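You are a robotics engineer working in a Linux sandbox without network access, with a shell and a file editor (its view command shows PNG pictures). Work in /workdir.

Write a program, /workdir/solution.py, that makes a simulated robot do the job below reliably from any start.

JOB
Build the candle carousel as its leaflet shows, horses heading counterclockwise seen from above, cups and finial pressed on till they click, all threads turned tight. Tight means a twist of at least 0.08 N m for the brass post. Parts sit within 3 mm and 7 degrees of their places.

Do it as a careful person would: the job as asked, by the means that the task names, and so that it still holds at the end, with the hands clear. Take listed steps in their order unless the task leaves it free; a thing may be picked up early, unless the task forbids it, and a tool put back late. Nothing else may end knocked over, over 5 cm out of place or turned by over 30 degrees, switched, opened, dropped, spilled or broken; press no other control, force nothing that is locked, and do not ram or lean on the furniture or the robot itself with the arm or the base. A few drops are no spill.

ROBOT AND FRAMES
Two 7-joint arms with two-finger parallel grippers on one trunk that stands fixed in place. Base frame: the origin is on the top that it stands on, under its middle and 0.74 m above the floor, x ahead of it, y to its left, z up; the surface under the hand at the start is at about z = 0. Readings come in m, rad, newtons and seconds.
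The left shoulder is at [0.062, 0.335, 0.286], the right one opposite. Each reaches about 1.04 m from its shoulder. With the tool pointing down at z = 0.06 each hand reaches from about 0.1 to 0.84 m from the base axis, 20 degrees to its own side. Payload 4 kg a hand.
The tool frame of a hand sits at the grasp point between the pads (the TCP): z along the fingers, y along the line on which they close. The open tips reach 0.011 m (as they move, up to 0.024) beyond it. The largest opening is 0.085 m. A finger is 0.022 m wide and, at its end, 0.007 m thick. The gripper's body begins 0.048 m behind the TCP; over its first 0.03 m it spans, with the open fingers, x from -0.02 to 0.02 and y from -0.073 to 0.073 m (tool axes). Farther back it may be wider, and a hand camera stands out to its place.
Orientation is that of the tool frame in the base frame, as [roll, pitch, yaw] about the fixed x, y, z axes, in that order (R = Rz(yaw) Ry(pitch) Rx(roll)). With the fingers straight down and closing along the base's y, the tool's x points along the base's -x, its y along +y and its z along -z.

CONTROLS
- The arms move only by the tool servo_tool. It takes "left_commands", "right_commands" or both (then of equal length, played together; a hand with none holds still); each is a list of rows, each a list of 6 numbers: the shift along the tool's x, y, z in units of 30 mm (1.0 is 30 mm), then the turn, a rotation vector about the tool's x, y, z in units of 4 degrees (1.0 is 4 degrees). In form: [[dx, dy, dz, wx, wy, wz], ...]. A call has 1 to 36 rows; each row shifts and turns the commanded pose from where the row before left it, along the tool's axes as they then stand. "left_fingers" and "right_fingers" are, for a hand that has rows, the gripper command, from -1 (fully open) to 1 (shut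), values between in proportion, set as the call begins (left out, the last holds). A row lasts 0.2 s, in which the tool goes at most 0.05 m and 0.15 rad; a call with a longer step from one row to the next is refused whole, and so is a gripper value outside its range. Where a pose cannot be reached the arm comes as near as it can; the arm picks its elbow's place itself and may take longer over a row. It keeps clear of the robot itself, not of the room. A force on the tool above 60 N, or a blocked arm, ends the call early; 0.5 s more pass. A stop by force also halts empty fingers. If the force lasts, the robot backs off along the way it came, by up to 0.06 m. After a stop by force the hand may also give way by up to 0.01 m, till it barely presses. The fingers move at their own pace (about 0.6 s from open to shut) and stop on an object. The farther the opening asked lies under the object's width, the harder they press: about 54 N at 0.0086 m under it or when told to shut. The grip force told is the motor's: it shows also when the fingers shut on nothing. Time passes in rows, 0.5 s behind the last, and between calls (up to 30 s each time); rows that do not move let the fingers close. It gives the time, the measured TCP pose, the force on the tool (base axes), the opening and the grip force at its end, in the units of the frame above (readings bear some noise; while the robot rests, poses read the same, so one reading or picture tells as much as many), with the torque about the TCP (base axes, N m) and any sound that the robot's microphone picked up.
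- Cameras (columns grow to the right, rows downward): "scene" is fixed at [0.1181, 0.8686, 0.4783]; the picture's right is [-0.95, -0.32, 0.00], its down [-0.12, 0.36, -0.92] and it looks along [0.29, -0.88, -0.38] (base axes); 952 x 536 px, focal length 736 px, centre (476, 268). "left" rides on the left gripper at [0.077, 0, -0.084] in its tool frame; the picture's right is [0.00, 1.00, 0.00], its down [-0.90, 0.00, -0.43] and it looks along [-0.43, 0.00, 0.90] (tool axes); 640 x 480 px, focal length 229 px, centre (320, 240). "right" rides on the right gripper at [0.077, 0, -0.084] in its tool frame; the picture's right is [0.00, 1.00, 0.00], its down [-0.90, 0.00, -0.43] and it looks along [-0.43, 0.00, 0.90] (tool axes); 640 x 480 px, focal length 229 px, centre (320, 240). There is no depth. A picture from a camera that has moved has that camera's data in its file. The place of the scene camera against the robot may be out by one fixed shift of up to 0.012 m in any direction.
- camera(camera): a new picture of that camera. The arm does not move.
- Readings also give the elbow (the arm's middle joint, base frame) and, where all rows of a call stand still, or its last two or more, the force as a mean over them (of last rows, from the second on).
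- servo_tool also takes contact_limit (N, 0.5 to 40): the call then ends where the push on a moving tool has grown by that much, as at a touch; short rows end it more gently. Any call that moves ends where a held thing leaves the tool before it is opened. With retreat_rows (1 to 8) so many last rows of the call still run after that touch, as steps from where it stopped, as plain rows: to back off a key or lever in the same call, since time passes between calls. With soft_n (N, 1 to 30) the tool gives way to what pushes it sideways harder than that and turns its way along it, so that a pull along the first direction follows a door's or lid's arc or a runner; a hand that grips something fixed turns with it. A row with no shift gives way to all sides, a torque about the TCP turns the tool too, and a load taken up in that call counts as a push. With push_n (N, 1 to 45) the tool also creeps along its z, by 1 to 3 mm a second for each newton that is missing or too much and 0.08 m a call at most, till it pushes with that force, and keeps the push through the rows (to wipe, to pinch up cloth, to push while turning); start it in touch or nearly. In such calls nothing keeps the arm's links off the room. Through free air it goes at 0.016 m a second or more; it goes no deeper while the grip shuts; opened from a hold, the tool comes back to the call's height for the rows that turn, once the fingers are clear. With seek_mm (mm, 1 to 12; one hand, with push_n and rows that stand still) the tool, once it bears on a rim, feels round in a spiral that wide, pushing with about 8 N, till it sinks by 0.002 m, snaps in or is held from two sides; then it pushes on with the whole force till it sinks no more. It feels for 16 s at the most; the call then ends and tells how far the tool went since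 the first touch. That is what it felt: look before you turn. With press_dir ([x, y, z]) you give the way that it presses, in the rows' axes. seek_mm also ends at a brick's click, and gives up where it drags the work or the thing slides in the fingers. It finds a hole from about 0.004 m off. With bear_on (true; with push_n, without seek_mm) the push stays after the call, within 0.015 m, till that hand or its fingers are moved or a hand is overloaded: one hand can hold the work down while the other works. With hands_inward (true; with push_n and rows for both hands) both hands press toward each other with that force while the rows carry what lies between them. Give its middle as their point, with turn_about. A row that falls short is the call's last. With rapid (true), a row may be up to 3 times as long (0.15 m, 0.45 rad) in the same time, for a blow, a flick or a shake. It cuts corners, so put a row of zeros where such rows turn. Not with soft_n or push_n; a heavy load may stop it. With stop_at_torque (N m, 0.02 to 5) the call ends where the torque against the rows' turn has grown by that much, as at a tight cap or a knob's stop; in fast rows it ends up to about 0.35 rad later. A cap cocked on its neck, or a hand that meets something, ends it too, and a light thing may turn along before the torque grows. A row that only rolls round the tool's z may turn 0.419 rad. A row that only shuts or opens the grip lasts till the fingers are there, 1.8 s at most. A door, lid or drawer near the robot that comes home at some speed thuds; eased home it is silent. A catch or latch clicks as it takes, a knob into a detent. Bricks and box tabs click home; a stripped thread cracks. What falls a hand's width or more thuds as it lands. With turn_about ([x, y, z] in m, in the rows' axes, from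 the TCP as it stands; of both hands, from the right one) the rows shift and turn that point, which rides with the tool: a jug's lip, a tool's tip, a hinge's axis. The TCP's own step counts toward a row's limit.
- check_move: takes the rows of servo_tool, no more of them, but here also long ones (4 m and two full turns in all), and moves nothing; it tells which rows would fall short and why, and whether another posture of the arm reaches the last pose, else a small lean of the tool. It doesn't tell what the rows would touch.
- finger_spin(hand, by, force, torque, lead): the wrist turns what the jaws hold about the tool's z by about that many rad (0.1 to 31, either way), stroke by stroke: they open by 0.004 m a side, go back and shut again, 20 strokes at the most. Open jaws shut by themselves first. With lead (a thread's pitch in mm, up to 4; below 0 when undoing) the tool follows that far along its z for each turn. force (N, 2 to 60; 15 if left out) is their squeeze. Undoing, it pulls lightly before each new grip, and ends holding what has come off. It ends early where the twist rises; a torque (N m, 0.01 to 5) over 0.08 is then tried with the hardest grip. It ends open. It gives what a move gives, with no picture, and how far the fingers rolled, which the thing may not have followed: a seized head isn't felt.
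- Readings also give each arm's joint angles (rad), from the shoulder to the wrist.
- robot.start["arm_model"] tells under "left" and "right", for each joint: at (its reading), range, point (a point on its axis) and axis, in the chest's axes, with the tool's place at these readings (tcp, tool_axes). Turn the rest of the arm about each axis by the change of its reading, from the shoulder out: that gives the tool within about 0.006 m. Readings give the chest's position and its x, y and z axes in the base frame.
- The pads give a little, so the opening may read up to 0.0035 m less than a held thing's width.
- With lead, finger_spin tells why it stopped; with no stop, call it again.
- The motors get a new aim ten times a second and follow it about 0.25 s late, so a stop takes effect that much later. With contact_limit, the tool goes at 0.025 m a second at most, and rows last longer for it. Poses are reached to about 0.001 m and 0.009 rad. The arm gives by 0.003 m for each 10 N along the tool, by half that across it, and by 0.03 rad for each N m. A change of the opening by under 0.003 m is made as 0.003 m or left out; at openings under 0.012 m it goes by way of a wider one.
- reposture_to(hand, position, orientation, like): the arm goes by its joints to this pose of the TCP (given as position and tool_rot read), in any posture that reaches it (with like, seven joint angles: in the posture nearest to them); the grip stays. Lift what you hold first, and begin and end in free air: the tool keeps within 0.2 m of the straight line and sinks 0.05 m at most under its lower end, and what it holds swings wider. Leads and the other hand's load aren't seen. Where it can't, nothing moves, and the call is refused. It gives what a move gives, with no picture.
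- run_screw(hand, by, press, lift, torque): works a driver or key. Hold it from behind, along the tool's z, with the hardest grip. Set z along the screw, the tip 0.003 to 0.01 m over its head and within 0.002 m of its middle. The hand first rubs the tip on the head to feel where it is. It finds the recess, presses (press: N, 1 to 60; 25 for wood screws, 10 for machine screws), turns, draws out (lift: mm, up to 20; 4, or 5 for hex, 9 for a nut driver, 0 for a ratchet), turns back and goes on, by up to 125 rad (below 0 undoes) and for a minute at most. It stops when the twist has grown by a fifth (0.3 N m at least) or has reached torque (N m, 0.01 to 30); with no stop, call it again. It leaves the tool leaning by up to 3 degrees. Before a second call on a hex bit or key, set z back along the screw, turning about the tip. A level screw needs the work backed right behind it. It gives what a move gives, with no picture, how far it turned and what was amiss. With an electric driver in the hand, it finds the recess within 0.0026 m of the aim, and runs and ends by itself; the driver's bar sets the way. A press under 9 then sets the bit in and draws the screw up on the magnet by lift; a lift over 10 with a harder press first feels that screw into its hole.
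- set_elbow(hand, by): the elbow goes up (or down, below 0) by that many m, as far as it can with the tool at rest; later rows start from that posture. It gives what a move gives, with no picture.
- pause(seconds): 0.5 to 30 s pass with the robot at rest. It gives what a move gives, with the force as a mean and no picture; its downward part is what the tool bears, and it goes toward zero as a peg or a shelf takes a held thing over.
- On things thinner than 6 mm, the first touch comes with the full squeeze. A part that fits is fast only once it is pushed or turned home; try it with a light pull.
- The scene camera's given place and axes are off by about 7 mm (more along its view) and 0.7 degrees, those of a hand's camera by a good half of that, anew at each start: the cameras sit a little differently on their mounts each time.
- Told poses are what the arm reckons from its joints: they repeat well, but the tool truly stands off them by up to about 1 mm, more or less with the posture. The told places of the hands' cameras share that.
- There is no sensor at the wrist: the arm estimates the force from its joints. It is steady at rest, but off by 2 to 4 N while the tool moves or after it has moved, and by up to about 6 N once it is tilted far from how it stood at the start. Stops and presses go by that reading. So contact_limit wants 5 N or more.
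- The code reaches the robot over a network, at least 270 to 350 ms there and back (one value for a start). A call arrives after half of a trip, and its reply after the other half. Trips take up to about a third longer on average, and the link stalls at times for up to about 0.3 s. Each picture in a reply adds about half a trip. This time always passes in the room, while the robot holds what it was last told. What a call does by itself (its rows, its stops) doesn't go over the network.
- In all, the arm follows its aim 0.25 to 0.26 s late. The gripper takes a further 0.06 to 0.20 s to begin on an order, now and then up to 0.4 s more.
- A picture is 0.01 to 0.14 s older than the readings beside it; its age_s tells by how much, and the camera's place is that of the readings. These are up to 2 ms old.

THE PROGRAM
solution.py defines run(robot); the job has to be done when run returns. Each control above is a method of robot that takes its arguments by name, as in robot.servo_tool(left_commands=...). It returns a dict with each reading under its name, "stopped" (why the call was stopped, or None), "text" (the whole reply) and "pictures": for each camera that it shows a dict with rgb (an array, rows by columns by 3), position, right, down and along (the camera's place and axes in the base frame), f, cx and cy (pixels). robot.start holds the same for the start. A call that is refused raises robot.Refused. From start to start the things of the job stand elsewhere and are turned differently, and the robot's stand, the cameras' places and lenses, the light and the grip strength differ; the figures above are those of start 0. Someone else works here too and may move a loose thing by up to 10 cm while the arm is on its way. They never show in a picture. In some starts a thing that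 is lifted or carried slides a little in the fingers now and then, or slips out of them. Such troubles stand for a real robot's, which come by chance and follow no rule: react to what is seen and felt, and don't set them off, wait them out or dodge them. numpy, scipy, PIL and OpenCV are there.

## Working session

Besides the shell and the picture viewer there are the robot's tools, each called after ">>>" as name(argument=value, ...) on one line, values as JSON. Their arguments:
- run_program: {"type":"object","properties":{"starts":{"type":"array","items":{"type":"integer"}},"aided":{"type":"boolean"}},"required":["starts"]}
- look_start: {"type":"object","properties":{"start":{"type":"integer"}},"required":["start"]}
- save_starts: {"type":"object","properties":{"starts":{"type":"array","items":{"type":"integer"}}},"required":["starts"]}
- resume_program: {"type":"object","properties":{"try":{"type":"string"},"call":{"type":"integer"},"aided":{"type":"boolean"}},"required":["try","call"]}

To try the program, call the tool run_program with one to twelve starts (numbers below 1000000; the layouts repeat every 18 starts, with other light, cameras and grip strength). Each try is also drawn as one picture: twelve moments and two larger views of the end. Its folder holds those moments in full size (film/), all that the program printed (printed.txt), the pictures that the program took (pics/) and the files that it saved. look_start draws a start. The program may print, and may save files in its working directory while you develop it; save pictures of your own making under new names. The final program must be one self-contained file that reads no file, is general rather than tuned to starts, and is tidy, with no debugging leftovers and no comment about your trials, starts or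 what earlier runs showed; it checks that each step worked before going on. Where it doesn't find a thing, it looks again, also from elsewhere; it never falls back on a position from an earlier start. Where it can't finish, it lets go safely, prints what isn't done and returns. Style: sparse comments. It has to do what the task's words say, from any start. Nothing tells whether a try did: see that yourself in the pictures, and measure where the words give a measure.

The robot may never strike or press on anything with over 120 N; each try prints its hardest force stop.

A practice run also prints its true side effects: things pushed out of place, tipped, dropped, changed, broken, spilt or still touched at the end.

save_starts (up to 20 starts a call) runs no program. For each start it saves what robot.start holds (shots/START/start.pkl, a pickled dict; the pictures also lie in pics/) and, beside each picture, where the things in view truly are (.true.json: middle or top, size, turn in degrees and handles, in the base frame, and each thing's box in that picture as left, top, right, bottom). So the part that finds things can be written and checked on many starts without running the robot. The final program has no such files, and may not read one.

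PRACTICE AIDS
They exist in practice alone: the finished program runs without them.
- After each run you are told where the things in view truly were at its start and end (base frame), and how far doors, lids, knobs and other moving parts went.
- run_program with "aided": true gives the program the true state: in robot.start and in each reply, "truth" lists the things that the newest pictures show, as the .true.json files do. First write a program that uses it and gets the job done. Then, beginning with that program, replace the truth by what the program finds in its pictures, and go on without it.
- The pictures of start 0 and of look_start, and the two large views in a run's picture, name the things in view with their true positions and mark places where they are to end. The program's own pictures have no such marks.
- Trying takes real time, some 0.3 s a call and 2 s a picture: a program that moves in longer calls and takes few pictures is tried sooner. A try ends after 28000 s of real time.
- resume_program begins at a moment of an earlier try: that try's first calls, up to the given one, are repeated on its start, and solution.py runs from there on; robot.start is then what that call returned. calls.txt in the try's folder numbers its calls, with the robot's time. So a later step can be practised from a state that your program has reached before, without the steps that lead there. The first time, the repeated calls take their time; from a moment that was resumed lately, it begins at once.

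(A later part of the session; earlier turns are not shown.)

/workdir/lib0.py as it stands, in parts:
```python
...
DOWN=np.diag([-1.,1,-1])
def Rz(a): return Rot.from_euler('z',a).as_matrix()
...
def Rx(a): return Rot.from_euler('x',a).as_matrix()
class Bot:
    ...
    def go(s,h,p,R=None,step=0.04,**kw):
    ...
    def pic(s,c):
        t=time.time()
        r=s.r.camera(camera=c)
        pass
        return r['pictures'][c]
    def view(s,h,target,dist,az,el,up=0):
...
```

View /workdir/v/a.png

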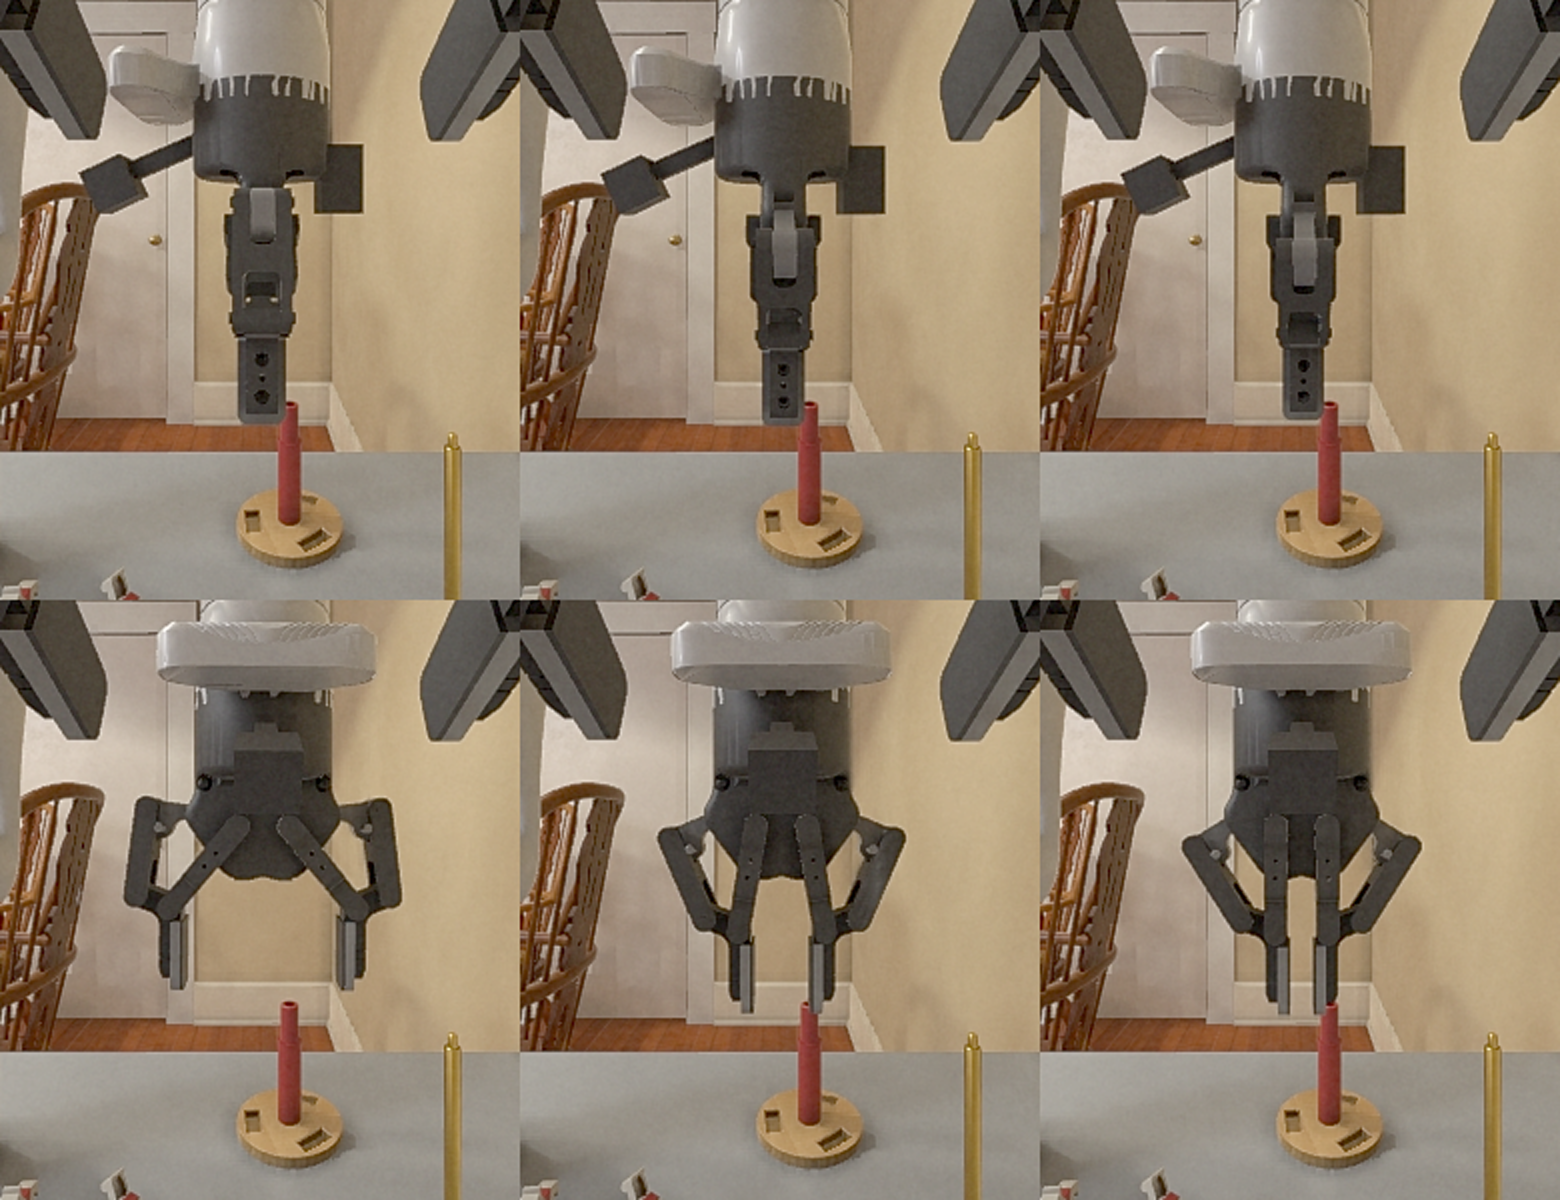

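```bash
cd /workdir
cat lib0.py > solution.py; cat >> solution.py <<'E'
def run(robot):
    b=Bot(robot); D=np.radians
    p,R=b.view('right',[0.36,0.10,0.27],0.15,D(90),D(0))
    b.go('left',[0.36,0.25,0.3],DOWN)
    b.go('right',[0.4,-0.3,0.35],Rz(D(60))@DOWN); b.go('right',p-[0,0.1,0],R); b.go('right',p,R)
    def fing(w): return float(np.clip(1-w/0.0425,-1,1))
    def show(name,x,y,ztip,yaw,w,zmid,w0=0.05,under=True):
        R=Rz(D(yaw))@DOWN; z=ztip+0.0235
        b.go('left',[x,y,0.25],R,left_fingers=fing(w0)); b.go('left',[x,y,z+0.05],R); b.pic('left'); b.go('left',[x,y,z],R,step=0.02)
        b.go('left',[x,y,z],R,left_fingers=fing(w-0.008)); print(name,b.last['left_width'],b.last['left_grip_force']); b.pic('left')
        b.go('left',[x,y,0.3],R)
        b.go('left',[0.36,0.10,0.27+z-zmid],Rz(D(0))@DOWN); b.pic('right'); b.pic('left')
        b.go('left',[0.36,0.10,0.27+z-zmid],Rz(D(90))@DOWN); b.pic('right')
        if under:
            Q=Rx(D(-65))@Rz(D(90))@DOWN
            b.go('left',np.array([0.36,0.11,0.27])-Q[:,2]*z,Q); b.pic('right')
        b.go('left',[0.36,0.2,0.32],DOWN)
        b.go('left',[x,y,0.3],R); b.go('left',[x,y,z+0.02],R); b.go('left',[x,y,z+0.0005],R,step=0.01); b.go('left',[x,y,z+0.0005],R,left_fingers=fing(w0)); b.go('left',[x,y,0.25],R)
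    show('cup',0.135,-0.005,0.008,180,0.021,0.013)
    show('candle',0.262,0.138,0.03,90,0.014,0.027,under=False)
    show('horse',0.259,0.245,0.027,148,0.012,0.028,w0=0.04)
    show('post',0.502,0.236,0.135,0,0.012,0.086)
    show('turntable',0.392,0.383,0.11,0,0.02,0.067)
    show('canopy',0.387,0.197,0.032,0,0.028,0.02)
    show('finial',0.496,-0.045,0.003,75,0.022,0.012,w0=0.04,under=False)
    print('done')
E
```

```text
(no output)
```

>>> run_program(starts=[0], aided=true)

```text
start 0: the program ran to its end; ended at 272 s after 140 calls; force stops 2, the hardest at 63 N; side effects: fountain tower is still touched; picture: runs/005_start0/film.png
truly, at the start (base frame, m): carousel base middle [0.333, -0.03, 0.016], turned -90.0 degrees; carousel turntable middle [0.392, 0.383, 0.067], turned -85.0 degrees; carousel horse middle [0.115, 0.107, 0.029], turned -131.0 degrees; carousel horse middle [0.259, 0.245, 0.029], turned 148.0 degrees; carousel horse middle [0.174, 0.248, 0.029], turned -86.0 degrees; striped canopy middle [0.387, 0.197, 0.021], turned 53.0 degrees; wooden fan middle [0.433, -0.255, 0.013], turned -80.0 degrees; short red candle middle [0.262, 0.138, 0.027], turned 148.0 degrees; short red candle middle [0.478, 0.018, 0.027], turned -32.0 degrees; short red candle middle [0.196, -0.068, 0.027], turned -175.0 degrees; short red candle middle [0.159, -0.06, 0.027], turned 72.0 degrees; brass post middle [0.502, 0.236, 0.086], turned 25.0 degrees; yellow finial middle [0.496, -0.045, 0.012], turned 75.0 degrees; candle cup middle [0.135, -0.005, 0.013], turned 162.0 degrees; candle cup middle [0.164, -0.183, 0.013], turned -58.0 degrees; candle cup middle [0.206, -0.272, 0.013], turned -134.0 degrees
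truly, at the end (base frame, m): carousel base middle [0.333, -0.03, 0.016], turned -90.0 degrees; carousel turntable middle [0.392, 0.383, 0.067], turned -85.0 degrees; carousel horse middle [0.115, 0.107, 0.029], turned -131.0 degrees; carousel horse middle [0.257, 0.244, 0.029], turned 146.0 degrees; carousel horse middle [0.174, 0.248, 0.029], turned -86.0 degrees; striped canopy middle [0.386, 0.197, 0.021], turned 53.0 degrees; wooden fan middle [0.433, -0.255, 0.013], turned -80.0 degrees; short red candle middle [0.262, 0.138, 0.027], turned 148.0 degrees; short red candle middle [0.478, 0.018, 0.027], turned -32.0 degrees; short red candle middle [0.196, -0.068, 0.027], turned -175.0 degrees; short red candle middle [0.159, -0.06, 0.027], turned 72.0 degrees; brass post middle [0.501, 0.235, 0.086], turned 26.0 degrees; yellow finial middle [0.496, -0.045, 0.012], turned 75.0 degrees; candle cup middle [0.135, 0.002, 0.013], turned 162.0 degrees; candle cup middle [0.164, -0.183, 0.013], turned -58.0 degrees; candle cup middle [0.206, -0.272, 0.013], turned -134.0 degrees
 0.1335] err [  71.  -100.7   98.3] 2.15 stop None pics [] t 173.1 real 0.61
go left [0.392  0.383  0.1335] err [ 61.7 -90.2  86.6] 2.79 stop None pics [] t 174.7 real 0.76
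turntable 0.0115 0.0
go left [0.392 0.383 0.3  ] err [ 55.9 -84.4 -73.6] 2.94 stop None pics [] t 176.4 real 0.51
go left [0.392 0.383 0.3  ] err [-18.8 -99.7  10. ] 0.56 stop None pics [] t 193.9 real 1.35
go left [0.392  0.383  0.1535] err [-18.5 -95.3 145.6] 1.26 stop None pics [] t 195.0 real 0.67
go left [0.392 0.383 0.134] err [-18.4 -91.4 157.3] 1.26 stop None pics [] t 196.3 real 0.6
go left [0.392 0.383 0.134] err [-18.1 -86.6 146.8] 2.21 stop None pics [] t 197.8 real 0.68
go left [0.392 0.383 0.25 ] err [-17.7 -84.5  29.7] 2.22 stop None pics [] t 198.9 real 0.46
canopy 0.0289 42.8
go left [ 0.496 -0.045  0.25 ] err [-21.5  77.1   5.3] 22.91 stop stopped in row 11 (right hand): the force on the tool passed its limit at 60 N (the readings are from after the stop); the commanded pose is now the measured one pics [] t 236.9 real 1.4
go left [ 0.496  -0.045   0.0765] err [-14.1  42.   99.9] 14.39 stop stopped in row 4 (right hand): the arm was blocked (hand on the other arm); the commanded pose is now the measured one pics [] t 238.6 real 0.92
go left [ 0.496  -0.045   0.0265] err [-9.9 14.1 98.1] 12.28 stop stopped in row 6 (right hand): the arm was blocked (hand on the other arm); the commanded pose is now the measured one pics [] t 241.0 real 1.25
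go left [ 0.496  -0.045   0.0265] err [-1.7  4.6 84.7] 10.36 stop stopped in row 3 (right hand): the arm was blocked (hand on the other arm); the commanded pose is now the measured one pics [] t 242.7 real 1.12
finial 0.0144 0.1
go left [ 0.496 -0.045  0.3  ] err [ 0.  -2.5 -1.9] 0.52 stop None pics [] t 245.2 real 1.38
go left [ 0.496  -0.045   0.0465] err [ 2.7 -6.7 67.8] 2.87 stop stopped in row 7 (right hand): the arm was blocked (hand on the other arm); the commanded pose is now the measured one pics [] t 263.9 real 2.06
go left [ 0.496 -0.045  0.027] err [  2.8 -22.   48. ] 7.42 stop stopped in row 9 (right hand): the arm was blocked (hand on the other arm); the commanded pose is now the measured one pics [] t 266.7 real 1.82
go left [ 0.496 -0.045  0.027] err [ 11.6 -19.8  47.6] 6.04 stop stopped in row 2 (right hand): the arm was blocked (hand on the other arm); the commanded pose is now the measured one pics [] t 268.8 real 1.6
go left [ 0.496 -0.045  0.25 ] err [-1.3 -3.  -2.4] 1.05 stop None pics [] t 272.3 real 2.26
done
```

```bash
cd /workdir; cut -c1-170 runs/005_start0/printed.txt | head -24; python3 - <<'E'
import cv2,glob,numpy as np
fs=sorted(f for f in glob.glob('runs/005_start0/pics/*right.png') if '000_' not in f)
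print([f[-13:-10] for f in fs])
def c(f,h=110): 
    i=cv2.imread(f)[::-1,::-1][240-h:240+h,320-h:320+h]
    return cv2.resize((255*(i/255.)**0.7).astype(np.uint8),(440,440),interpolation=cv2.INTER_CUBIC)
ims=[c(fs[0],55),c(fs[2],55),c(fs[3],55),c(fs[5],55),c(fs[6],55),c(fs[7],55),c(fs[8],150),c(fs[10],70),c(fs[14],110),c(fs[15],110),c(fs[16],110),c(fs[9],150)]
M=np.vstack([np.hstack(ims[i:i+4]) for i in (0,4,8)])
cv2.imwrite('v/a.png',M)
E
```

```text
go left [ 0.135 -0.005  0.25 ] err [38.6 44.1  8.4] 31.28 stop None pics [] t 18.4 real 3.81
go left [ 0.135  -0.005   0.0815] err [ 34.3  41.7 164.5] 29.28 stop None pics [] t 19.4 real 0.61
go left [ 0.135  -0.005   0.0315] err [ 29.5  39.5 195.7] 27.1 stop None pics [] t 21.2 real 0.62
go left [ 0.135  -0.005   0.0315] err [ 26.5  38.3 184.7] 26.07 stop None pics [] t 22.8 real 0.64
cup 0.0133 0.0
go left [ 0.135 -0.005  0.3  ] err [ 25.5  37.9 -82.6] 25.61 stop None pics [] t 24.6 real 0.54
go left [ 0.135 -0.005  0.032] err [-1.  -0.7 17.9] 0.59 stop None pics [] t 51.8 real 1.36
go left [ 0.135 -0.005  0.032] err [-1.  -2.2 17.4] 0.73 stop stopped in row 1 (left hand): the force on the tool passed its limit at 63 N (the readings are from after th
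candle 0.0137 37.4
go left [0.259  0.245  0.0505] err [ 1.2 -0.7  8.8] 0.34 stop None pics [] t 96.7 real 1.15
go left [0.259  0.245  0.0505] err [ 2.5 -1.1  5.6] 0.41 stop None pics [] t 98.3 real 1.18
horse 0.0118 44.6
go left [0.259 0.245 0.051] err [ 1.2 -1.2 10.6] 0.64 stop None pics [] t 128.6 real 1.66
go left [0.259 0.245 0.051] err [ 1.9 -0.9  8.3] 0.23 stop None pics [] t 129.7 real 0.71
post 0.0118 38.3
go left [0.392 0.383 0.25 ] err [  87.6 -117.6   -0.2] 0.64 stop None pics [] t 170.2 real 0.55
go left [0.392  0.383  0.1835] err [  80.3 -110.2   60.6] 1.27 stop None pics [] t 171.2 real 0.46
go left [0.392  0.383  0.1335] err [  71.  -100.7   98.3] 2.15 stop None pics [] t 173.1 real 0.61
go left [0.392  0.383  0.1335] err [ 61.7 -90.2  86.6] 2.79 stop None pics [] t 174.7 real 0.76
turntable 0.0115 0.0
go left [0.392 0.383 0.3  ] err [ 55.9 -84.4 -73.6] 2.94 stop None pics [] t 176.4 real 0.51
go left [0.392 0.383 0.3  ] err [-18.8 -99.7  10. ] 0.56 stop None pics [] t 193.9 real 1.35
go left [0.392  0.383  0.1535] err [-18.5 -95.3 145.6] 1.26 stop None pics [] t 195.0 real 0.67
go left [0.392 0.383 0.134] err [-18.4 -91.4 157.3] 1.26 stop None pics [] t 196.3 real 0.6
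['017', '020', '023', '043', '046', '066', '069', '072', '091', '094', '097', '114', '118', '120', '137', '141', '143', '160', '163']
```

View /workdir/v/a.png

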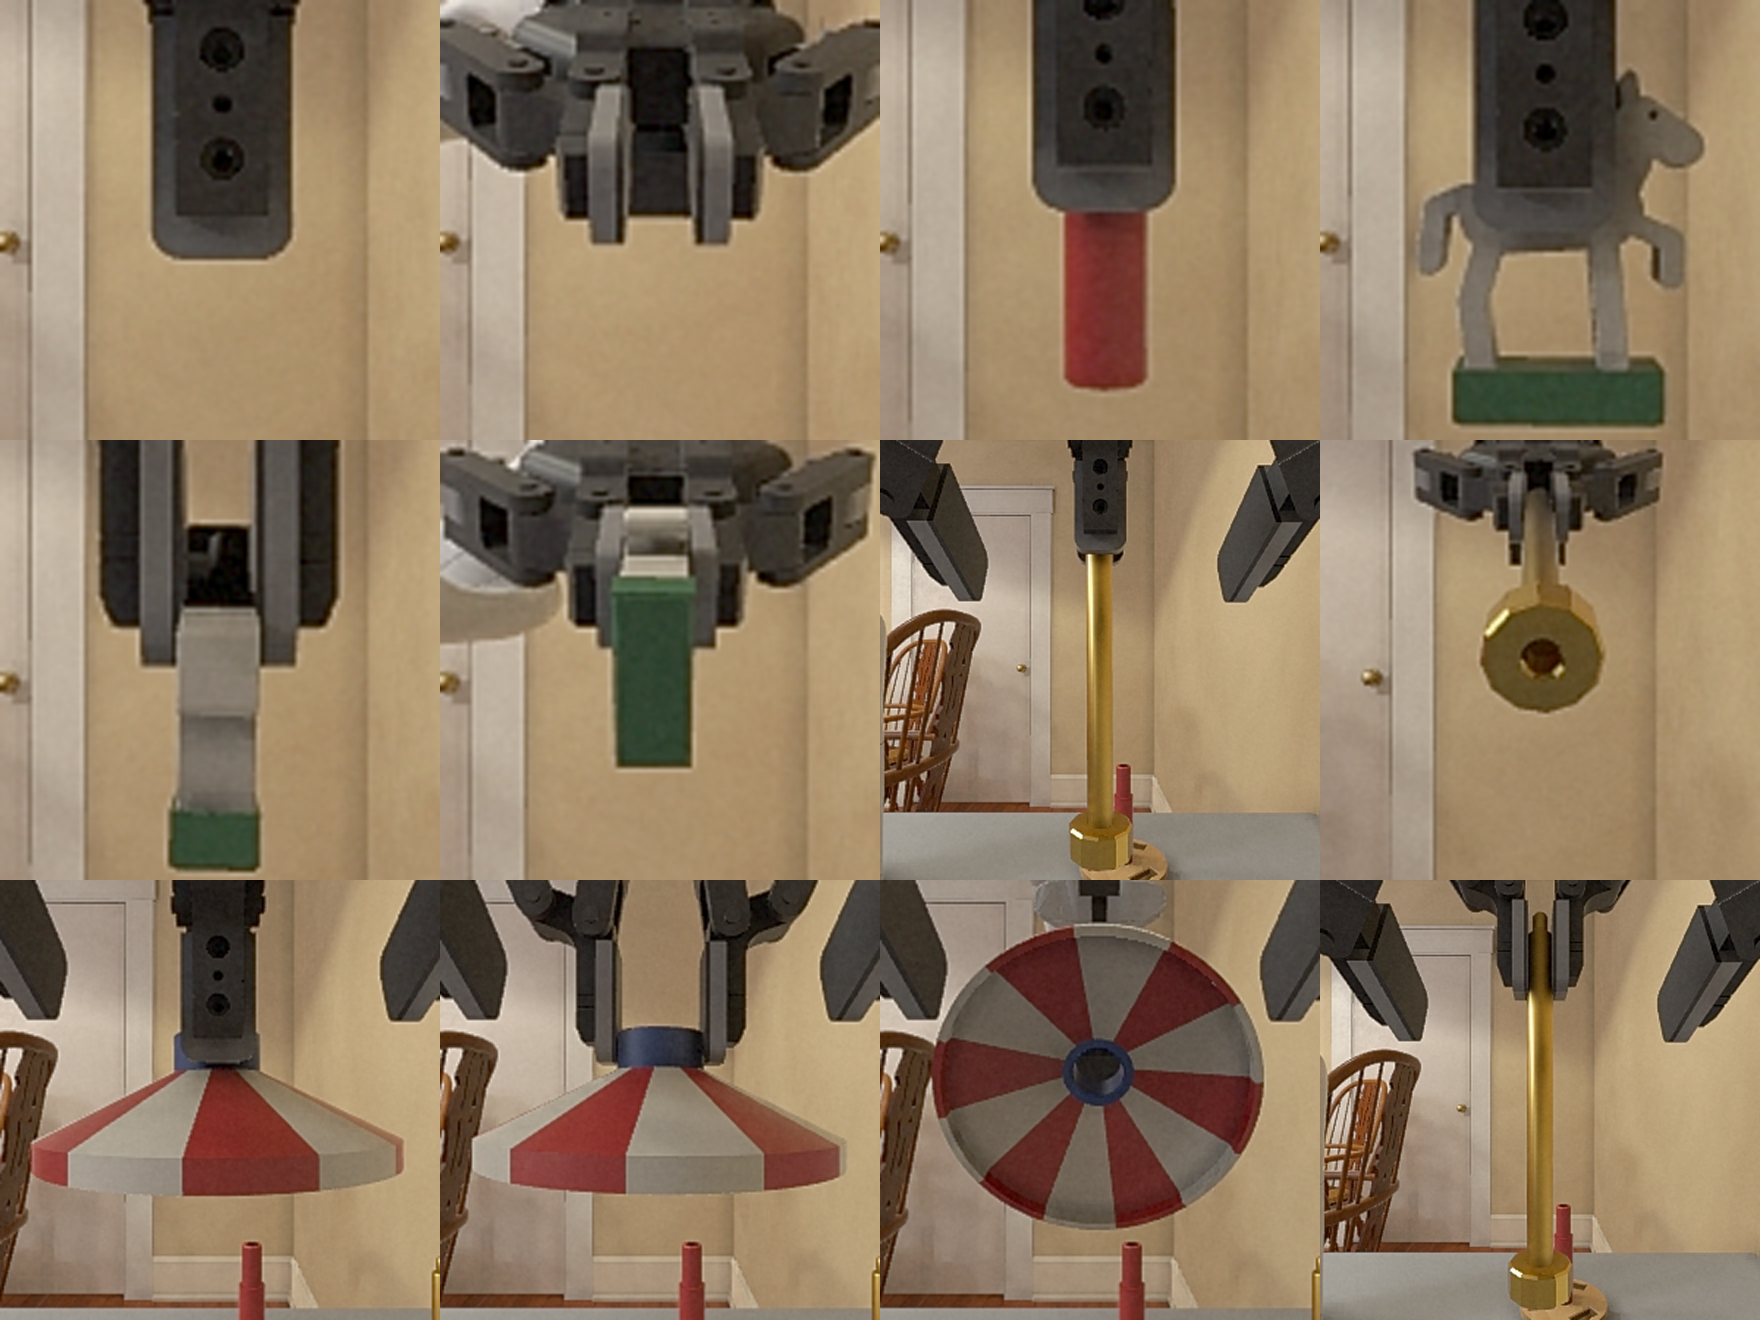

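```bash
cd /workdir
python3 - <<'E'
import pickle,numpy as np,cv2
def proj(p,X):
    d=np.asarray(X)-p['position']; z=d@p['along']
    return np.stack([p['cx']+p['f']*(d@p['right'])/z,p['cy']+p['f']*(d@p['down'])/z],-1)
def circ(c,r,z): 
    a=np.linspace(0,2*np.pi,40); return np.stack([c[0]+r*np.cos(a),c[1]+r*np.sin(a),0*a+z],1)
out=[]
for s,(u0,v0) in ((1,(250,160)),(3,(150,160)),(12,(40,190)),(6,(480,100)),(14,(200,190)),(10,(220,150))):
    p=pickle.load(open(f'shots/{s}/start.pkl','rb'))['pictures']['scene']
    im=(255*(p['rgb'][:,:,::-1]/255.)**0.6).astype(np.uint8).copy()
    L=[circ((0,0),0.048,0),circ((0,0),0.048,0.045)]
    for z in(0.09,0.105): L.append(np.array([[0.06,0.025,z],[0.06,-0.025,z],[-0.12,-0.025,z],[-0.12,0.025,z],[0.06,0.025,z]]))
    L.append(np.array([[0,0,0.1],[-0.15,0,0.6]]))
    for y in(0.33,-0.33): L+=[circ((0.06,y),0.048,0),circ((0.06,y),0.048,0.156)]
    for l in L: cv2.polylines(im,[np.round(proj(p,l)*16).astype(np.int32)],False,(0,255,0),1,cv2.LINE_AA,4)
    out.append(cv2.resize(im[v0:v0+346,u0:u0+346],None,fx=1.5,fy=1.5))
cv2.imwrite('v/a.png',np.vstack([np.hstack(out[:3]),np.hstack(out[3:])]))
E
```

```text
(no output)
```

View /workdir/v/a.png

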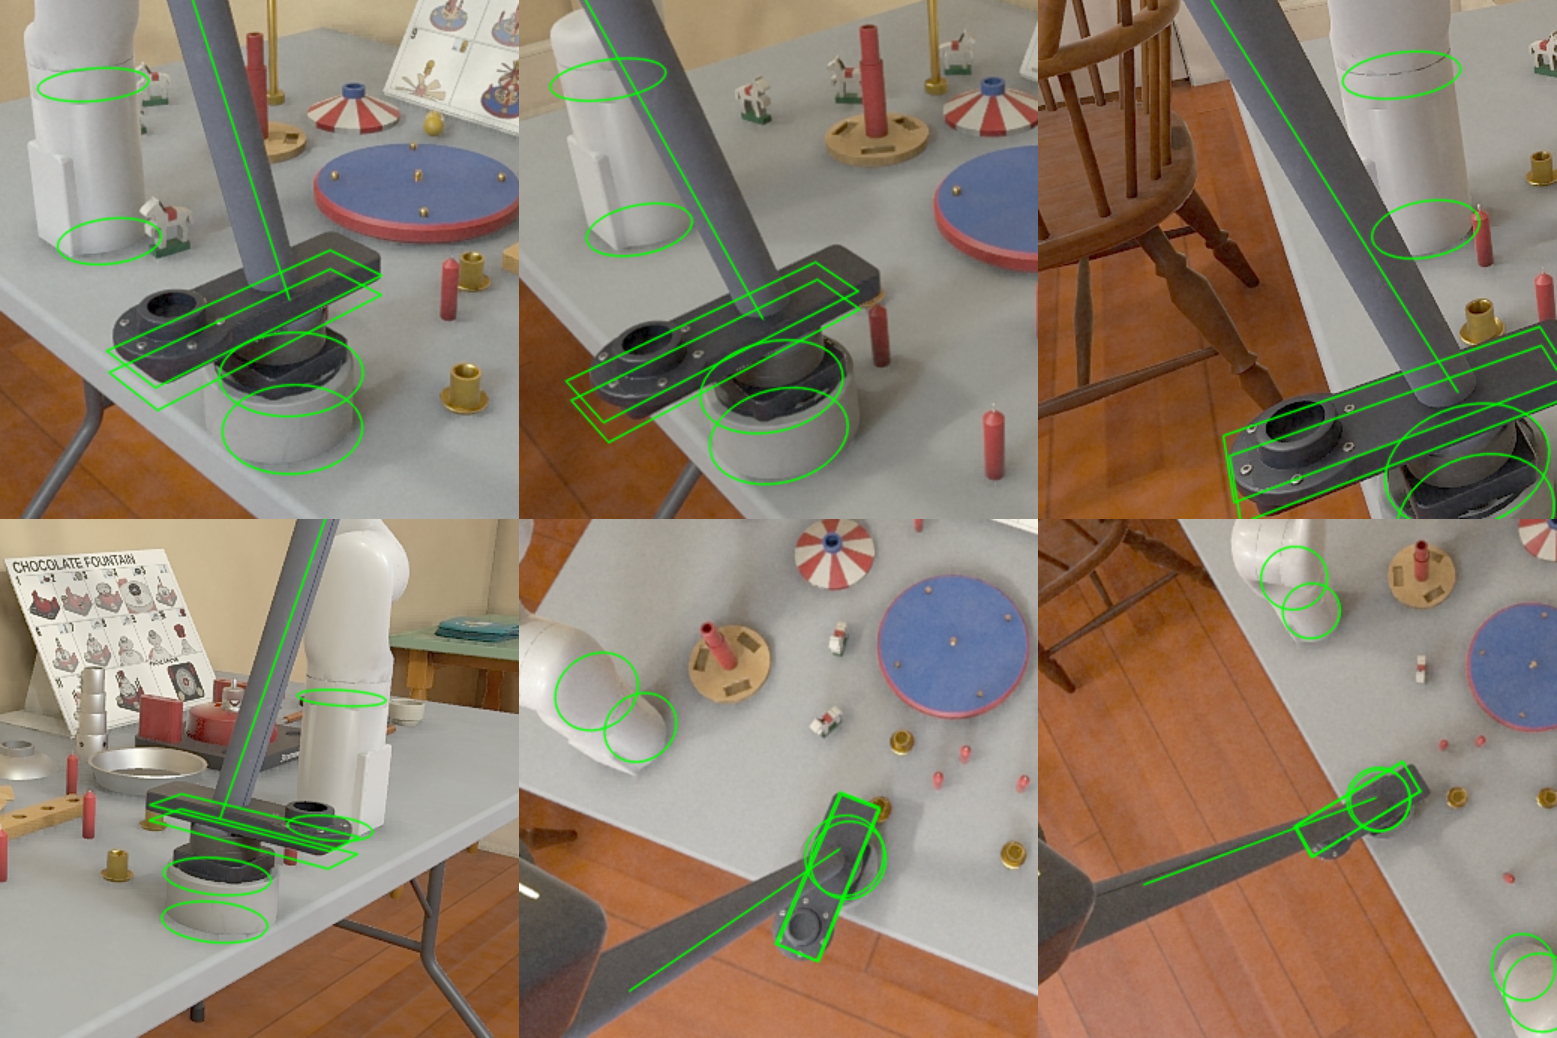

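```bash
cd /workdir; mkdir -p src
cat > src/a_geom.py <<'E'
"""Builds the candle carousel: cups, post, turntable, horses, candles, canopy, fan, finial."""
import itertools

import cv2
import numpy as np
from scipy import ndimage
from scipy.spatial import ConvexHull
from scipy.spatial.transform import Rotation

PI = np.pi
UP = np.array([0.0, 0.0, 1.0])
rad = np.radians
norm = np.linalg.norm


class Trouble(Exception):
    """A step did not work."""


# ---------------------------------------------------------------- geometry

def frame(position=(0, 0, 0), turn=(0, 0, 0)):
    pose = np.eye(4)
    pose[:3, :3] = Rotation.from_rotvec(np.array(turn, float)).as_matrix()
    pose[:3, 3] = position
    return pose


def spin(angle):
    return frame(turn=(0, 0, angle))


def upright(position, yaw=0.0):
    return frame(position, (0, 0, yaw))


def tool_pose(position, yaw, tilt=0.0):
    """Fingers down, camera toward yaw; a positive tilt points the fingers toward yaw, camera on top."""
    return upright(position, yaw) @ frame(turn=(0, -tilt, 0)) @ frame(turn=(PI, 0, 0))


def inverse(pose):
    return np.linalg.inv(pose)


def apply(pose, points):
    return np.asarray(points, float) @ pose[:3, :3].T + pose[:3, 3]


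def shifted(pose, shift):
    out = pose.copy()
    out[:3, 3] += shift
    return out


def rotvec(pose):
    return Rotation.from_matrix(pose[:3, :3]).as_rotvec()


def wrap(angle):
    return (angle + PI) % (2 * PI) - PI


def heading(vector):
    return np.arctan2(vector[1], vector[0])


def lean(pose):
    return np.arccos(np.clip(pose[2, 2], -1, 1))


def swing(start, end):
    """Rotation vector of the shortest turn between two unit vectors."""
    axis = np.cross(start, end)
    return axis / max(norm(axis), 1e-9) * np.arctan2(norm(axis), np.dot(start, end))


def ring(radius, z, sides, centre=(0, 0)):
    a = np.arange(sides) * 2 * PI / sides
    return np.stack([centre[0] + radius * np.cos(a), centre[1] + radius * np.sin(a), np.full(sides, z)], 1)


def lathe(profile, sides=24, centre=(0, 0)):
    """Corners of a convex solid of revolution, from (radius, z) pairs."""
    return np.vstack([ring(r, z, sides, centre) for r, z in profile])


def cylinder(radius, low, high, sides=24, centre=(0, 0)):
    return lathe([(radius, low), (radius, high)], sides, centre)


def box(x, y, z):
    return np.array(list(itertools.product(x, y, z)), float)


def slab(outline, half):
    """An outline in x, z, drawn out along y."""
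    return np.array([(x, y, z) for x, z in outline for y in (-half, half)], float)


class Shape:
    """A union of coloured convex solids, each given by its corners."""

    def __init__(self, solids, scale=0.001):
        self.colours = [colour for colour, _ in solids]
        self.corners = [np.asarray(corners, float) * scale for _, corners in solids]
        self.hulls = [ConvexHull(corners) for corners in self.corners]
        planes = [np.unique(np.round(hull.equations, 7), axis=0) for hull in self.hulls]
        self.first = np.cumsum([0] + [len(p) for p in planes[:-1]])
        self.planes = np.vstack(planes).astype(np.float32)
        self.all_corners = np.vstack(self.corners)
        self.low, self.high = self.all_corners.min(0), self.all_corners.max(0)
        self.middle = (self.low + self.high) / 2
        self.radius = norm(self.all_corners - self.middle, axis=1).max()
        self.skins = {}

    def distances(self, points):
        """Lower bound of the distance from each point to each solid."""
        offsets = points.astype(np.float32) @ self.planes[:, :3].T + self.planes[:, 3]
        return np.maximum.reduceat(offsets, self.first, axis=1)

    def clearance(self, pose, points, reach=0.03):
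        local = (points - pose[:3, 3]) @ pose[:3, :3]
        local = local[((local > self.low - reach) & (local < self.high + reach)).all(1)]
        return min(reach, self.distances(local).min()) if len(local) else reach

    def cast(self, origin, rays):
        """Distance to, and number of, the first solid that each ray meets."""
        height = self.planes[:, :3] @ origin.astype(np.float32) + self.planes[:, 3]
        slope = rays.astype(np.float32) @ self.planes[:, :3].T
        slope[np.abs(slope) < 1e-9] = 1e-9
        t = -height / slope
        enter = np.maximum.reduceat(np.where(slope < 0, t, -np.inf), self.first, axis=1)
        leave = np.minimum.reduceat(np.where(slope > 0, t, np.inf), self.first, axis=1)
        enter[(enter >= leave) | (enter <= 0)] = np.inf
        return enter.min(1), enter.argmin(1)

    def skin(self, spacing):
        """Points over the outer surface."""
        if spacing not in self.skins:
            points = []
            for hull in self.hulls:
                for a, b, c in hull.points[hull.simplices]:
                    n = int(np.ceil(max(norm(a - b), norm(b - c), norm(c - a)) / spacing * 1.5))
                    i, j = np.triu_indices(n + 1)
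                    points.append(a + np.outer(i / n, b - a) + np.outer(1 - j / n, c - a))
            points = np.vstack(points)
            points = points[np.argsort(-norm(points - self.middle, axis=1))]
            points = points[np.unique(np.round(points / spacing), axis=0, return_index=True)[1]]
            self.skins[spacing] = points[self.distances(points).min(1) > -0.0005]
        return self.skins[spacing]

E
cat > src/b_shapes.py <<'E'

# ---------------------------------------------------------------- shapes, in mm

def tip_reach(opening):
    """How far the fingertips stand beyond the TCP, in m."""
    return 0.024 - 0.0572 + np.sqrt(0.0572 ** 2 - (opening / 2 - 0.006) ** 2)


def hand_shape(opening, made={}):
    gap = round(opening * 500)
    if gap not in made:
        tip = tip_reach(gap / 500) * 1000
        knuckle = (63 + gap * 0.24, -66 - gap * 0.55)

        def link(outline, half):
            return np.array([(x, y, z) for y, z in outline for x in (-half, half)])

        finger = [box((-11, 11), (gap, gap + 7.5), (tip - 38, tip)),
                  box((-8.5, 8.5), (gap + 7, gap + 14.5), (tip - 40, tip - 6)),
                  link([(gap + 2, tip - 37), (gap + 17, tip - 36), (gap + 31, tip - 42), (gap + 31, tip - 52),
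                        (gap + 2, tip - 48)], 13.5),
                  link([(gap + 1, tip - 42), (gap + 13, tip - 44), (20, -82), (7, -78)], 19),
                  link([(gap + 19, tip - 48), (gap + 31, tip - 46), (knuckle[0], knuckle[1] + 5),
                        (knuckle[0], knuckle[1] - 6), (30, -95)], 16)]
        body = [link([(-15, -48), (15, -48), (40, -80), (40, -102), (-40, -102), (-40, -80)], 17),
                cylinder(39, -165, -99, 12), cylinder(47, -350, -160, 12),
                slab([(62, -100), (87, -83), (101, -105), (78, -118)], 14),
                slab([(35, -108), (70, -97), (72, -108), (35, -122)], 8),
                box((30, 76), (-46, 46), (-167, -134)), box((-56, -28), (-22, 22), (-121, -82))]
        made[gap] = Shape([('black', s) for s in finger + [s * (1, -1, 1) for s in finger] + body])
    return made[gap]


MAST = Shape([('black', cylinder(52, 0, 50, 12)), ('black', cylinder(40, 50, 92, 12)),
              ('black', box((-130, 66), (-27, 27), (88, 116))),
              ('black', np.vstack([ring(22, 100, 8), ring(22, 800, 8, (-210, 0))]))])
PEDESTAL = Shape([('white', cylinder(48, 0, 200, 12)), ('white', cylinder(70, 200, 335, 12))])

E
cat > src/c_arm.py <<'E'

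# ---------------------------------------------------------------- arms

UPPER_ARM, FOREARM, WRIST = 0.4208, 0.3144, 0.3099
ROW_SHIFT, ROW_TURN = 0.03, rad(4)


def lean_and_yaw(pose):
    tip = swing(-UP, pose[:3, 2])
    return tip, heading((frame(turn=-tip) @ pose)[:3, 0])


def blend(start, end, turns=0, step=0.02):
    """Poses along the straight line, with so many extra full turns about the vertical."""
    (tip0, yaw0), (tip1, yaw1) = lean_and_yaw(start), lean_and_yaw(end)
    yaw = wrap(yaw1 - yaw0) + 2 * PI * turns
    shift = end[:3, 3] - start[:3, 3]
    n = int(np.ceil(max(norm(shift) / step, (abs(yaw) + norm(tip1 - tip0)) / 0.13, 1)))
    return [frame(start[:3, 3] + s * shift, tip0 + s * (tip1 - tip0)) @ tool_pose((0, 0, 0), yaw0 + s * yaw)
            for s in np.arange(1, n + 1) / n]


def rows_through(start, poses):
    rows = []
    for pose in poses:
        step = inverse(start) @ pose
        rows.append([float(v) for v in np.r_[step[:3, 3] / ROW_SHIFT, rotvec(step) / ROW_TURN]])
        start = pose
    return rows


class Arm:
    def __init__(self, robot, side, readings):
        self.robot, self.side, self.readings = robot, side, readings
        self.sign = 1 if side == 'left' else -1
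        foot = np.array(robot.start['arm_model'][side]['point'][0])
        self.shoulder = np.r_[foot[:2], robot.start['chest position'][2]]
        self.aim = self.pose

    def reading(self, name):
        return np.array(self.readings[f'{self.side}_{name}'], float)

    @property
    def pose(self):
        return frame(self.reading('position'), Rotation.from_euler('xyz', self.reading('tool_rot')).as_rotvec())

    @property
    def opening(self):
        return float(self.reading('width'))

    def posture(self, poses):
        """For each pose with the elbow up: elbow, wrist, the three wrist angles, and the room to the limits."""
        poses = np.asarray(poses).reshape(-1, 4, 4)
        wrist = poses[:, :3, 3] - WRIST * poses[:, :3, 2]
        out = wrist - self.shoulder
        span = norm(out, axis=1)
        bend = np.arccos(np.clip((span ** 2 - UPPER_ARM ** 2 - FOREARM ** 2) / (2 * UPPER_ARM * FOREARM), -1, 1))
        dip = np.arccos(out[:, 2] / span) + np.arctan2(UPPER_ARM * np.sin(bend), FOREARM + UPPER_ARM * np.cos(bend))
        azimuth = np.arctan2(out[:, 1], out[:, 0])
        forearm = Rotation.from_euler('ZY', np.stack([azimuth, dip], 1)).as_matrix()
        m = forearm.transpose(0, 2, 1) @ poses[:, :3, :3]
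        angles = np.stack([np.arctan2(m[:, 1, 2], m[:, 0, 2]), np.arccos(np.clip(m[:, 2, 2], -1, 1)),
                           np.arctan2(-m[:, 2, 1], m[:, 2, 0])], 1)
        room = np.min([(span - 0.248) * 10, (0.725 - span) * 10, (np.hypot(out[:, 0], out[:, 1]) - 0.08) * 10,
                       2.4 - np.abs(azimuth), 2.7 - np.abs(angles[:, 0]), 2.0 - angles[:, 1], angles[:, 1] - 0.15,
                       3.0 - np.abs(angles[:, 2])], axis=0)
        return wrist - FOREARM * forearm[:, :, 2], wrist, angles, room

    def room(self, poses):
        return self.posture(poses)[3]

    def bones(self, elbow, wrist):
        s = np.linspace(0, 1, 9)[:, None]
        return np.vstack([self.shoulder + s * (elbow - self.shoulder), elbow + s * (wrist - elbow)])

    def take(self, reply):
        self.readings.update({k: v for k, v in reply.items() if k.startswith(('left_', 'right_', 'time'))})
        return reply

    def servo(self, poses, opening=None, **options):
        """Runs through the poses; returns the last reply, early if a call was stopped."""
        if opening is not None:
            options[f'{self.side}_fingers'] = float(np.clip(1 - opening / 0.0425, -1, 1))
        for i in range(0, len(poses), 36):
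            rows = rows_through(self.pose, poses[i:i + 36])
            reply = self.take(self.robot.servo_tool(**{f'{self.side}_commands': rows}, **options))
            if reply['stopped']:
                break
        return reply

    def line(self, goal, step=0.02, **options):
        return self.servo(blend(self.pose, goal, step=step), **options)

    def reaches(self, poses):
        picked = [poses[int(i)] for i in np.linspace(0, len(poses) - 1, min(len(poses), 36)).round()]
        reply = self.robot.check_move(**{f'{self.side}_commands': rows_through(self.pose, picked)})
        return 'fall short' not in reply['text']

    def raise_elbow(self):
        sag = self.posture(self.pose)[0][0] - self.reading('elbow')
        if norm(sag) > 0.08:
            self.take(self.robot.set_elbow(hand=self.side, by=float(sag[2] + 0.02)))

E
cat > build.sh <<'E'
#!/bin/bash
cd /workdir
cat src/*.py "$@" > solution.py
python3 -c "import ast;ast.parse(open('solution.py').read())"
E
chmod +x build.sh; mkdir -p exp; cat > exp/collect.py <<'E'

import pickle
def run(robot):
    rd=dict(robot.start); arms={s:Arm(robot,s,rd) for s in('left','right')}
    log=[]
    def move(a,goal):
        best=None
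        for k in (0,1,-1):
            path=blend(a.pose,goal,k,step=0.04)
            ang=a.posture([a.pose]+path)[2]
            q7=float(a.reading('joint angles')[6])
            end=q7+np.unwrap(ang[:,2])[-1]-ang[0,2]
            if best is None or abs(end)<best[0]: best=(abs(end),path)
        r=a.servo(best[1])
        e,w,ang,room=a.posture(a.pose)
        print(a.side,np.round(goal[:3,3],3),'err',np.round(norm(a.pose[:3,3]-goal[:3,3])*1000,1),'q',a.reading('joint angles'),'pred',np.round(ang[0],2),'elbow',np.round(e[0]-a.reading('elbow'),3),r['stopped'] or '')
    def shot(a,tag):
        r=robot.camera(camera=a.side); p=r['pictures'][a.side]
        log.append(dict(side=a.side,tag=tag,tool=a.pose,opening=a.opening,truth=r.get('truth'),**{k:v for k,v in p.items() if k!='rgb'},png=cv2.imencode('.png',p['rgb'])[1]))
    base=[t for t in robot.start['truth'] if t['name']=='carousel base'][0]['centre']
    for a in arms.values():
        a.line(shifted(a.pose,(0,0,0.36-a.pose[2,3]))); a.raise_elbow()
    park=lambda a: tool_pose((0.3,0.6*a.sign,0.36),rad(45)*a.sign)
    move(arms['right'],park(arms['right']))
    move(arms['left'],park(arms['left']))
    for a in arms.values():
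        ys=(0.72,0.52,0.32,0.12) if a.sign>0 else (-0.62,-0.44,-0.26,-0.08)
        for y in ys: move(a,tool_pose((0.47,y,0.30),0)); shot(a,'survey')
        for y in ys[::-1]: move(a,tool_pose((0.24,y,0.30),0)); shot(a,'survey')
        az=heading(np.array(base)-a.shoulder)
        d=norm((np.array(base)-a.shoulder)[:2])
        c=a.shoulder+np.array([np.cos(az),np.sin(az),0])*min(d,0.68)
        move(a,tool_pose((c[0]-0.03,c[1]-0.03*a.sign*0,0.24),az)) if d<0.68 else move(a,tool_pose((c[0]-0.03,c[1]-0.06,0.24),az))
        for yaw,z in ((-2.2,0.2),(-0.75,0.2),(0.75,0.2),(2.2,0.2)):
            if d>0.68: z=0.19
            move(a,tool_pose((c[0],c[1],z),az+yaw)); shot(a,'roll')
        if d<0.68:
            for yaw in (1.5,0,-1.5):
                move(a,tool_pose((c[0],c[1],0.13),az+yaw)); shot(a,'roll')
        for w in (0.05,0.02):
            a.servo([a.pose]*3,opening=w); shot(a,'fingers')
        a.line(shifted(a.pose,(0,-0.03*(d>0.68),0.24-a.pose[2,3])),opening=0.085)
        move(a,park(a))
    pickle.dump(log,open('shots.pkl','wb'))
    print(' \n'*700)
E
./build.sh exp/collect.py
```

```text
(no output)
```

>>> run_program(starts=[0], aided=true)

```text
start 0: the program crashed; ended at 98 s after 61 calls; force stops 0; side effects: none; picture: runs/006_start0/film.png
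truly, at the start (base frame, m): carousel base middle [0.333, -0.03, 0.016], turned -90.0 degrees; carousel turntable middle [0.392, 0.383, 0.067], turned -85.0 degrees; carousel horse middle [0.115, 0.107, 0.029], turned -131.0 degrees; carousel horse middle [0.259, 0.245, 0.029], turned 148.0 degrees; carousel horse middle [0.174, 0.248, 0.029], turned -86.0 degrees; striped canopy middle [0.387, 0.197, 0.021], turned 53.0 degrees; wooden fan middle [0.433, -0.255, 0.013], turned -80.0 degrees; short red candle middle [0.262, 0.138, 0.027], turned 148.0 degrees; short red candle middle [0.478, 0.018, 0.027], turned -32.0 degrees; short red candle middle [0.196, -0.068, 0.027], turned -175.0 degrees; short red candle middle [0.159, -0.06, 0.027], turned 72.0 degrees; brass post middle [0.502, 0.236, 0.086], turned 25.0 degrees; yellow finial middle [0.496, -0.045, 0.012], turned 75.0 degrees; candle cup middle [0.135, -0.005, 0.013], turned 162.0 degrees; candle cup middle [0.164, -0.183, 0.013], turned -58.0 degrees; candle cup middle [0.206, -0.272, 0.013], turned -134.0 degrees
truly, at the end (base frame, m): carousel base middle [0.333, -0.03, 0.016], turned -90.0 degrees; carousel turntable middle [0.392, 0.383, 0.067], turned -85.0 degrees; carousel horse middle [0.115, 0.107, 0.029], turned -131.0 degrees; carousel horse middle [0.259, 0.245, 0.029], turned 148.0 degrees; carousel horse middle [0.174, 0.248, 0.029], turned -86.0 degrees; striped canopy middle [0.387, 0.197, 0.021], turned 53.0 degrees; wooden fan middle [0.433, -0.255, 0.013], turned -80.0 degrees; short red candle middle [0.262, 0.138, 0.027], turned 148.0 degrees; short red candle middle [0.478, 0.018, 0.027], turned -32.0 degrees; short red candle middle [0.196, -0.068, 0.027], turned -175.0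 degrees; short red candle middle [0.159, -0.06, 0.027], turned 72.0 degrees; brass post middle [0.502, 0.236, 0.086], turned 25.0 degrees; yellow finial middle [0.496, -0.045, 0.012], turned 75.0 degrees; candle cup middle [0.135, -0.005, 0.013], turned 162.0 degrees; candle cup middle [0.164, -0.183, 0.013], turned -58.0 degrees; candle cup middle [0.206, -0.272, 0.013], turned -134.0 degrees
2  0.016 0.001] 
left [ 0.333 -0.03   0.13 ] err 1.3 q [ 0.806  0.543 -0.166  1.754  0.115  0.846  1.4  ] pred [0.   0.84 1.5 ] elbow [-0.025 -0.017  0.001] 
left [0.3  0.6  0.36] err 0.2 q [-0.154  0.133  0.808  1.581 -0.093  1.473  0.178] pred [0.   1.47 0.05] elbow [-0.026  0.021  0.002] 
right [ 0.47 -0.62  0.3 ] err 227.3 q [-1.025  1.    -2.175  1.597  0.899  2.051  3.06 ] pred [0.   1.45 2.04] elbow [-0.14   0.3    0.188] 
right [ 0.47 -0.44  0.3 ] err 100.4 q [-1.023  1.002 -2.176  1.599  0.899  2.051  3.065] pred [0.   1.45 2.04] elbow [-0.141  0.3    0.188] 
right [ 0.47 -0.26  0.3 ] err 179.1 q [-1.023  1.005 -2.182  1.611  0.901  2.04   3.063] pred [0.01 1.43 2.03] elbow [-0.143  0.302  0.19 ] 
right [ 0.47 -0.08  0.3 ] err 340.5 q [-1.004  1.016 -2.194  1.62   0.904  2.051  3.061] pred [0.01 1.43 2.02] elbow [-0.152  0.302  0.194] 
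right [ 0.24 -0.08  0.3 ] err 352.9 q [-0.986  1.012 -2.203  1.648  0.895  2.044  3.067] pred [-0.    1.41  2.  ] elbow [-0.165  0.3    0.193] 
right [ 0.24 -0.26  0.3 ] err 205.0 q [-0.979  1.025 -2.222  1.66   0.899  2.051  3.058] pred [0.   1.41 1.99] elbow [-0.171  0.302  0.197] 
right [ 0.24 -0.44  0.3 ] err 160.3 q [-0.977  1.026 -2.224  1.663  0.899  2.051  3.061] pred [0.   1.4  1.98] elbow [-0.173  0.302  0.198] 
right [ 0.24 -0.62  0.3 ] err 272.3 q [-0.981  1.028 -2.224  1.669  0.897  2.049  3.06 ] pred [0.   1.4  1.98] elbow [-0.173  0.303  0.198] 
right [ 0.303 -0.03   0.24 ] err 384.6 q [-0.972  1.028 -2.225  1.676  0.894  2.046  3.061] pred [0.   1.4  1.97] elbow [-0.177  0.302  0.198] 
Traceback (most recent call last):
  File "solution.py", line 329, in run
    move(a,tool_pose((c[0],c[1],z),az+yaw)); shot(a,'roll')
    ~~~~^^^^^^^^^^^^^^^^^^^^^^^^^^^^^^^^^^^
  File "solution.py", line 307, in move
    r=a.servo(best[1])
  File "solution.py", line 276, in servo
    reply = self.take(self.robot.servo_tool(**{f'{self.side}_commands': rows}, **options))
                      ~~~~~~~~~~~~~~~~~~~~~^^^^^^^^^^^^^^^^^^^^^^^^^^^^^^^^^^^^^^^^^^^^^^
Refused: row 1 steps farther than a row can; nothing moved
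```

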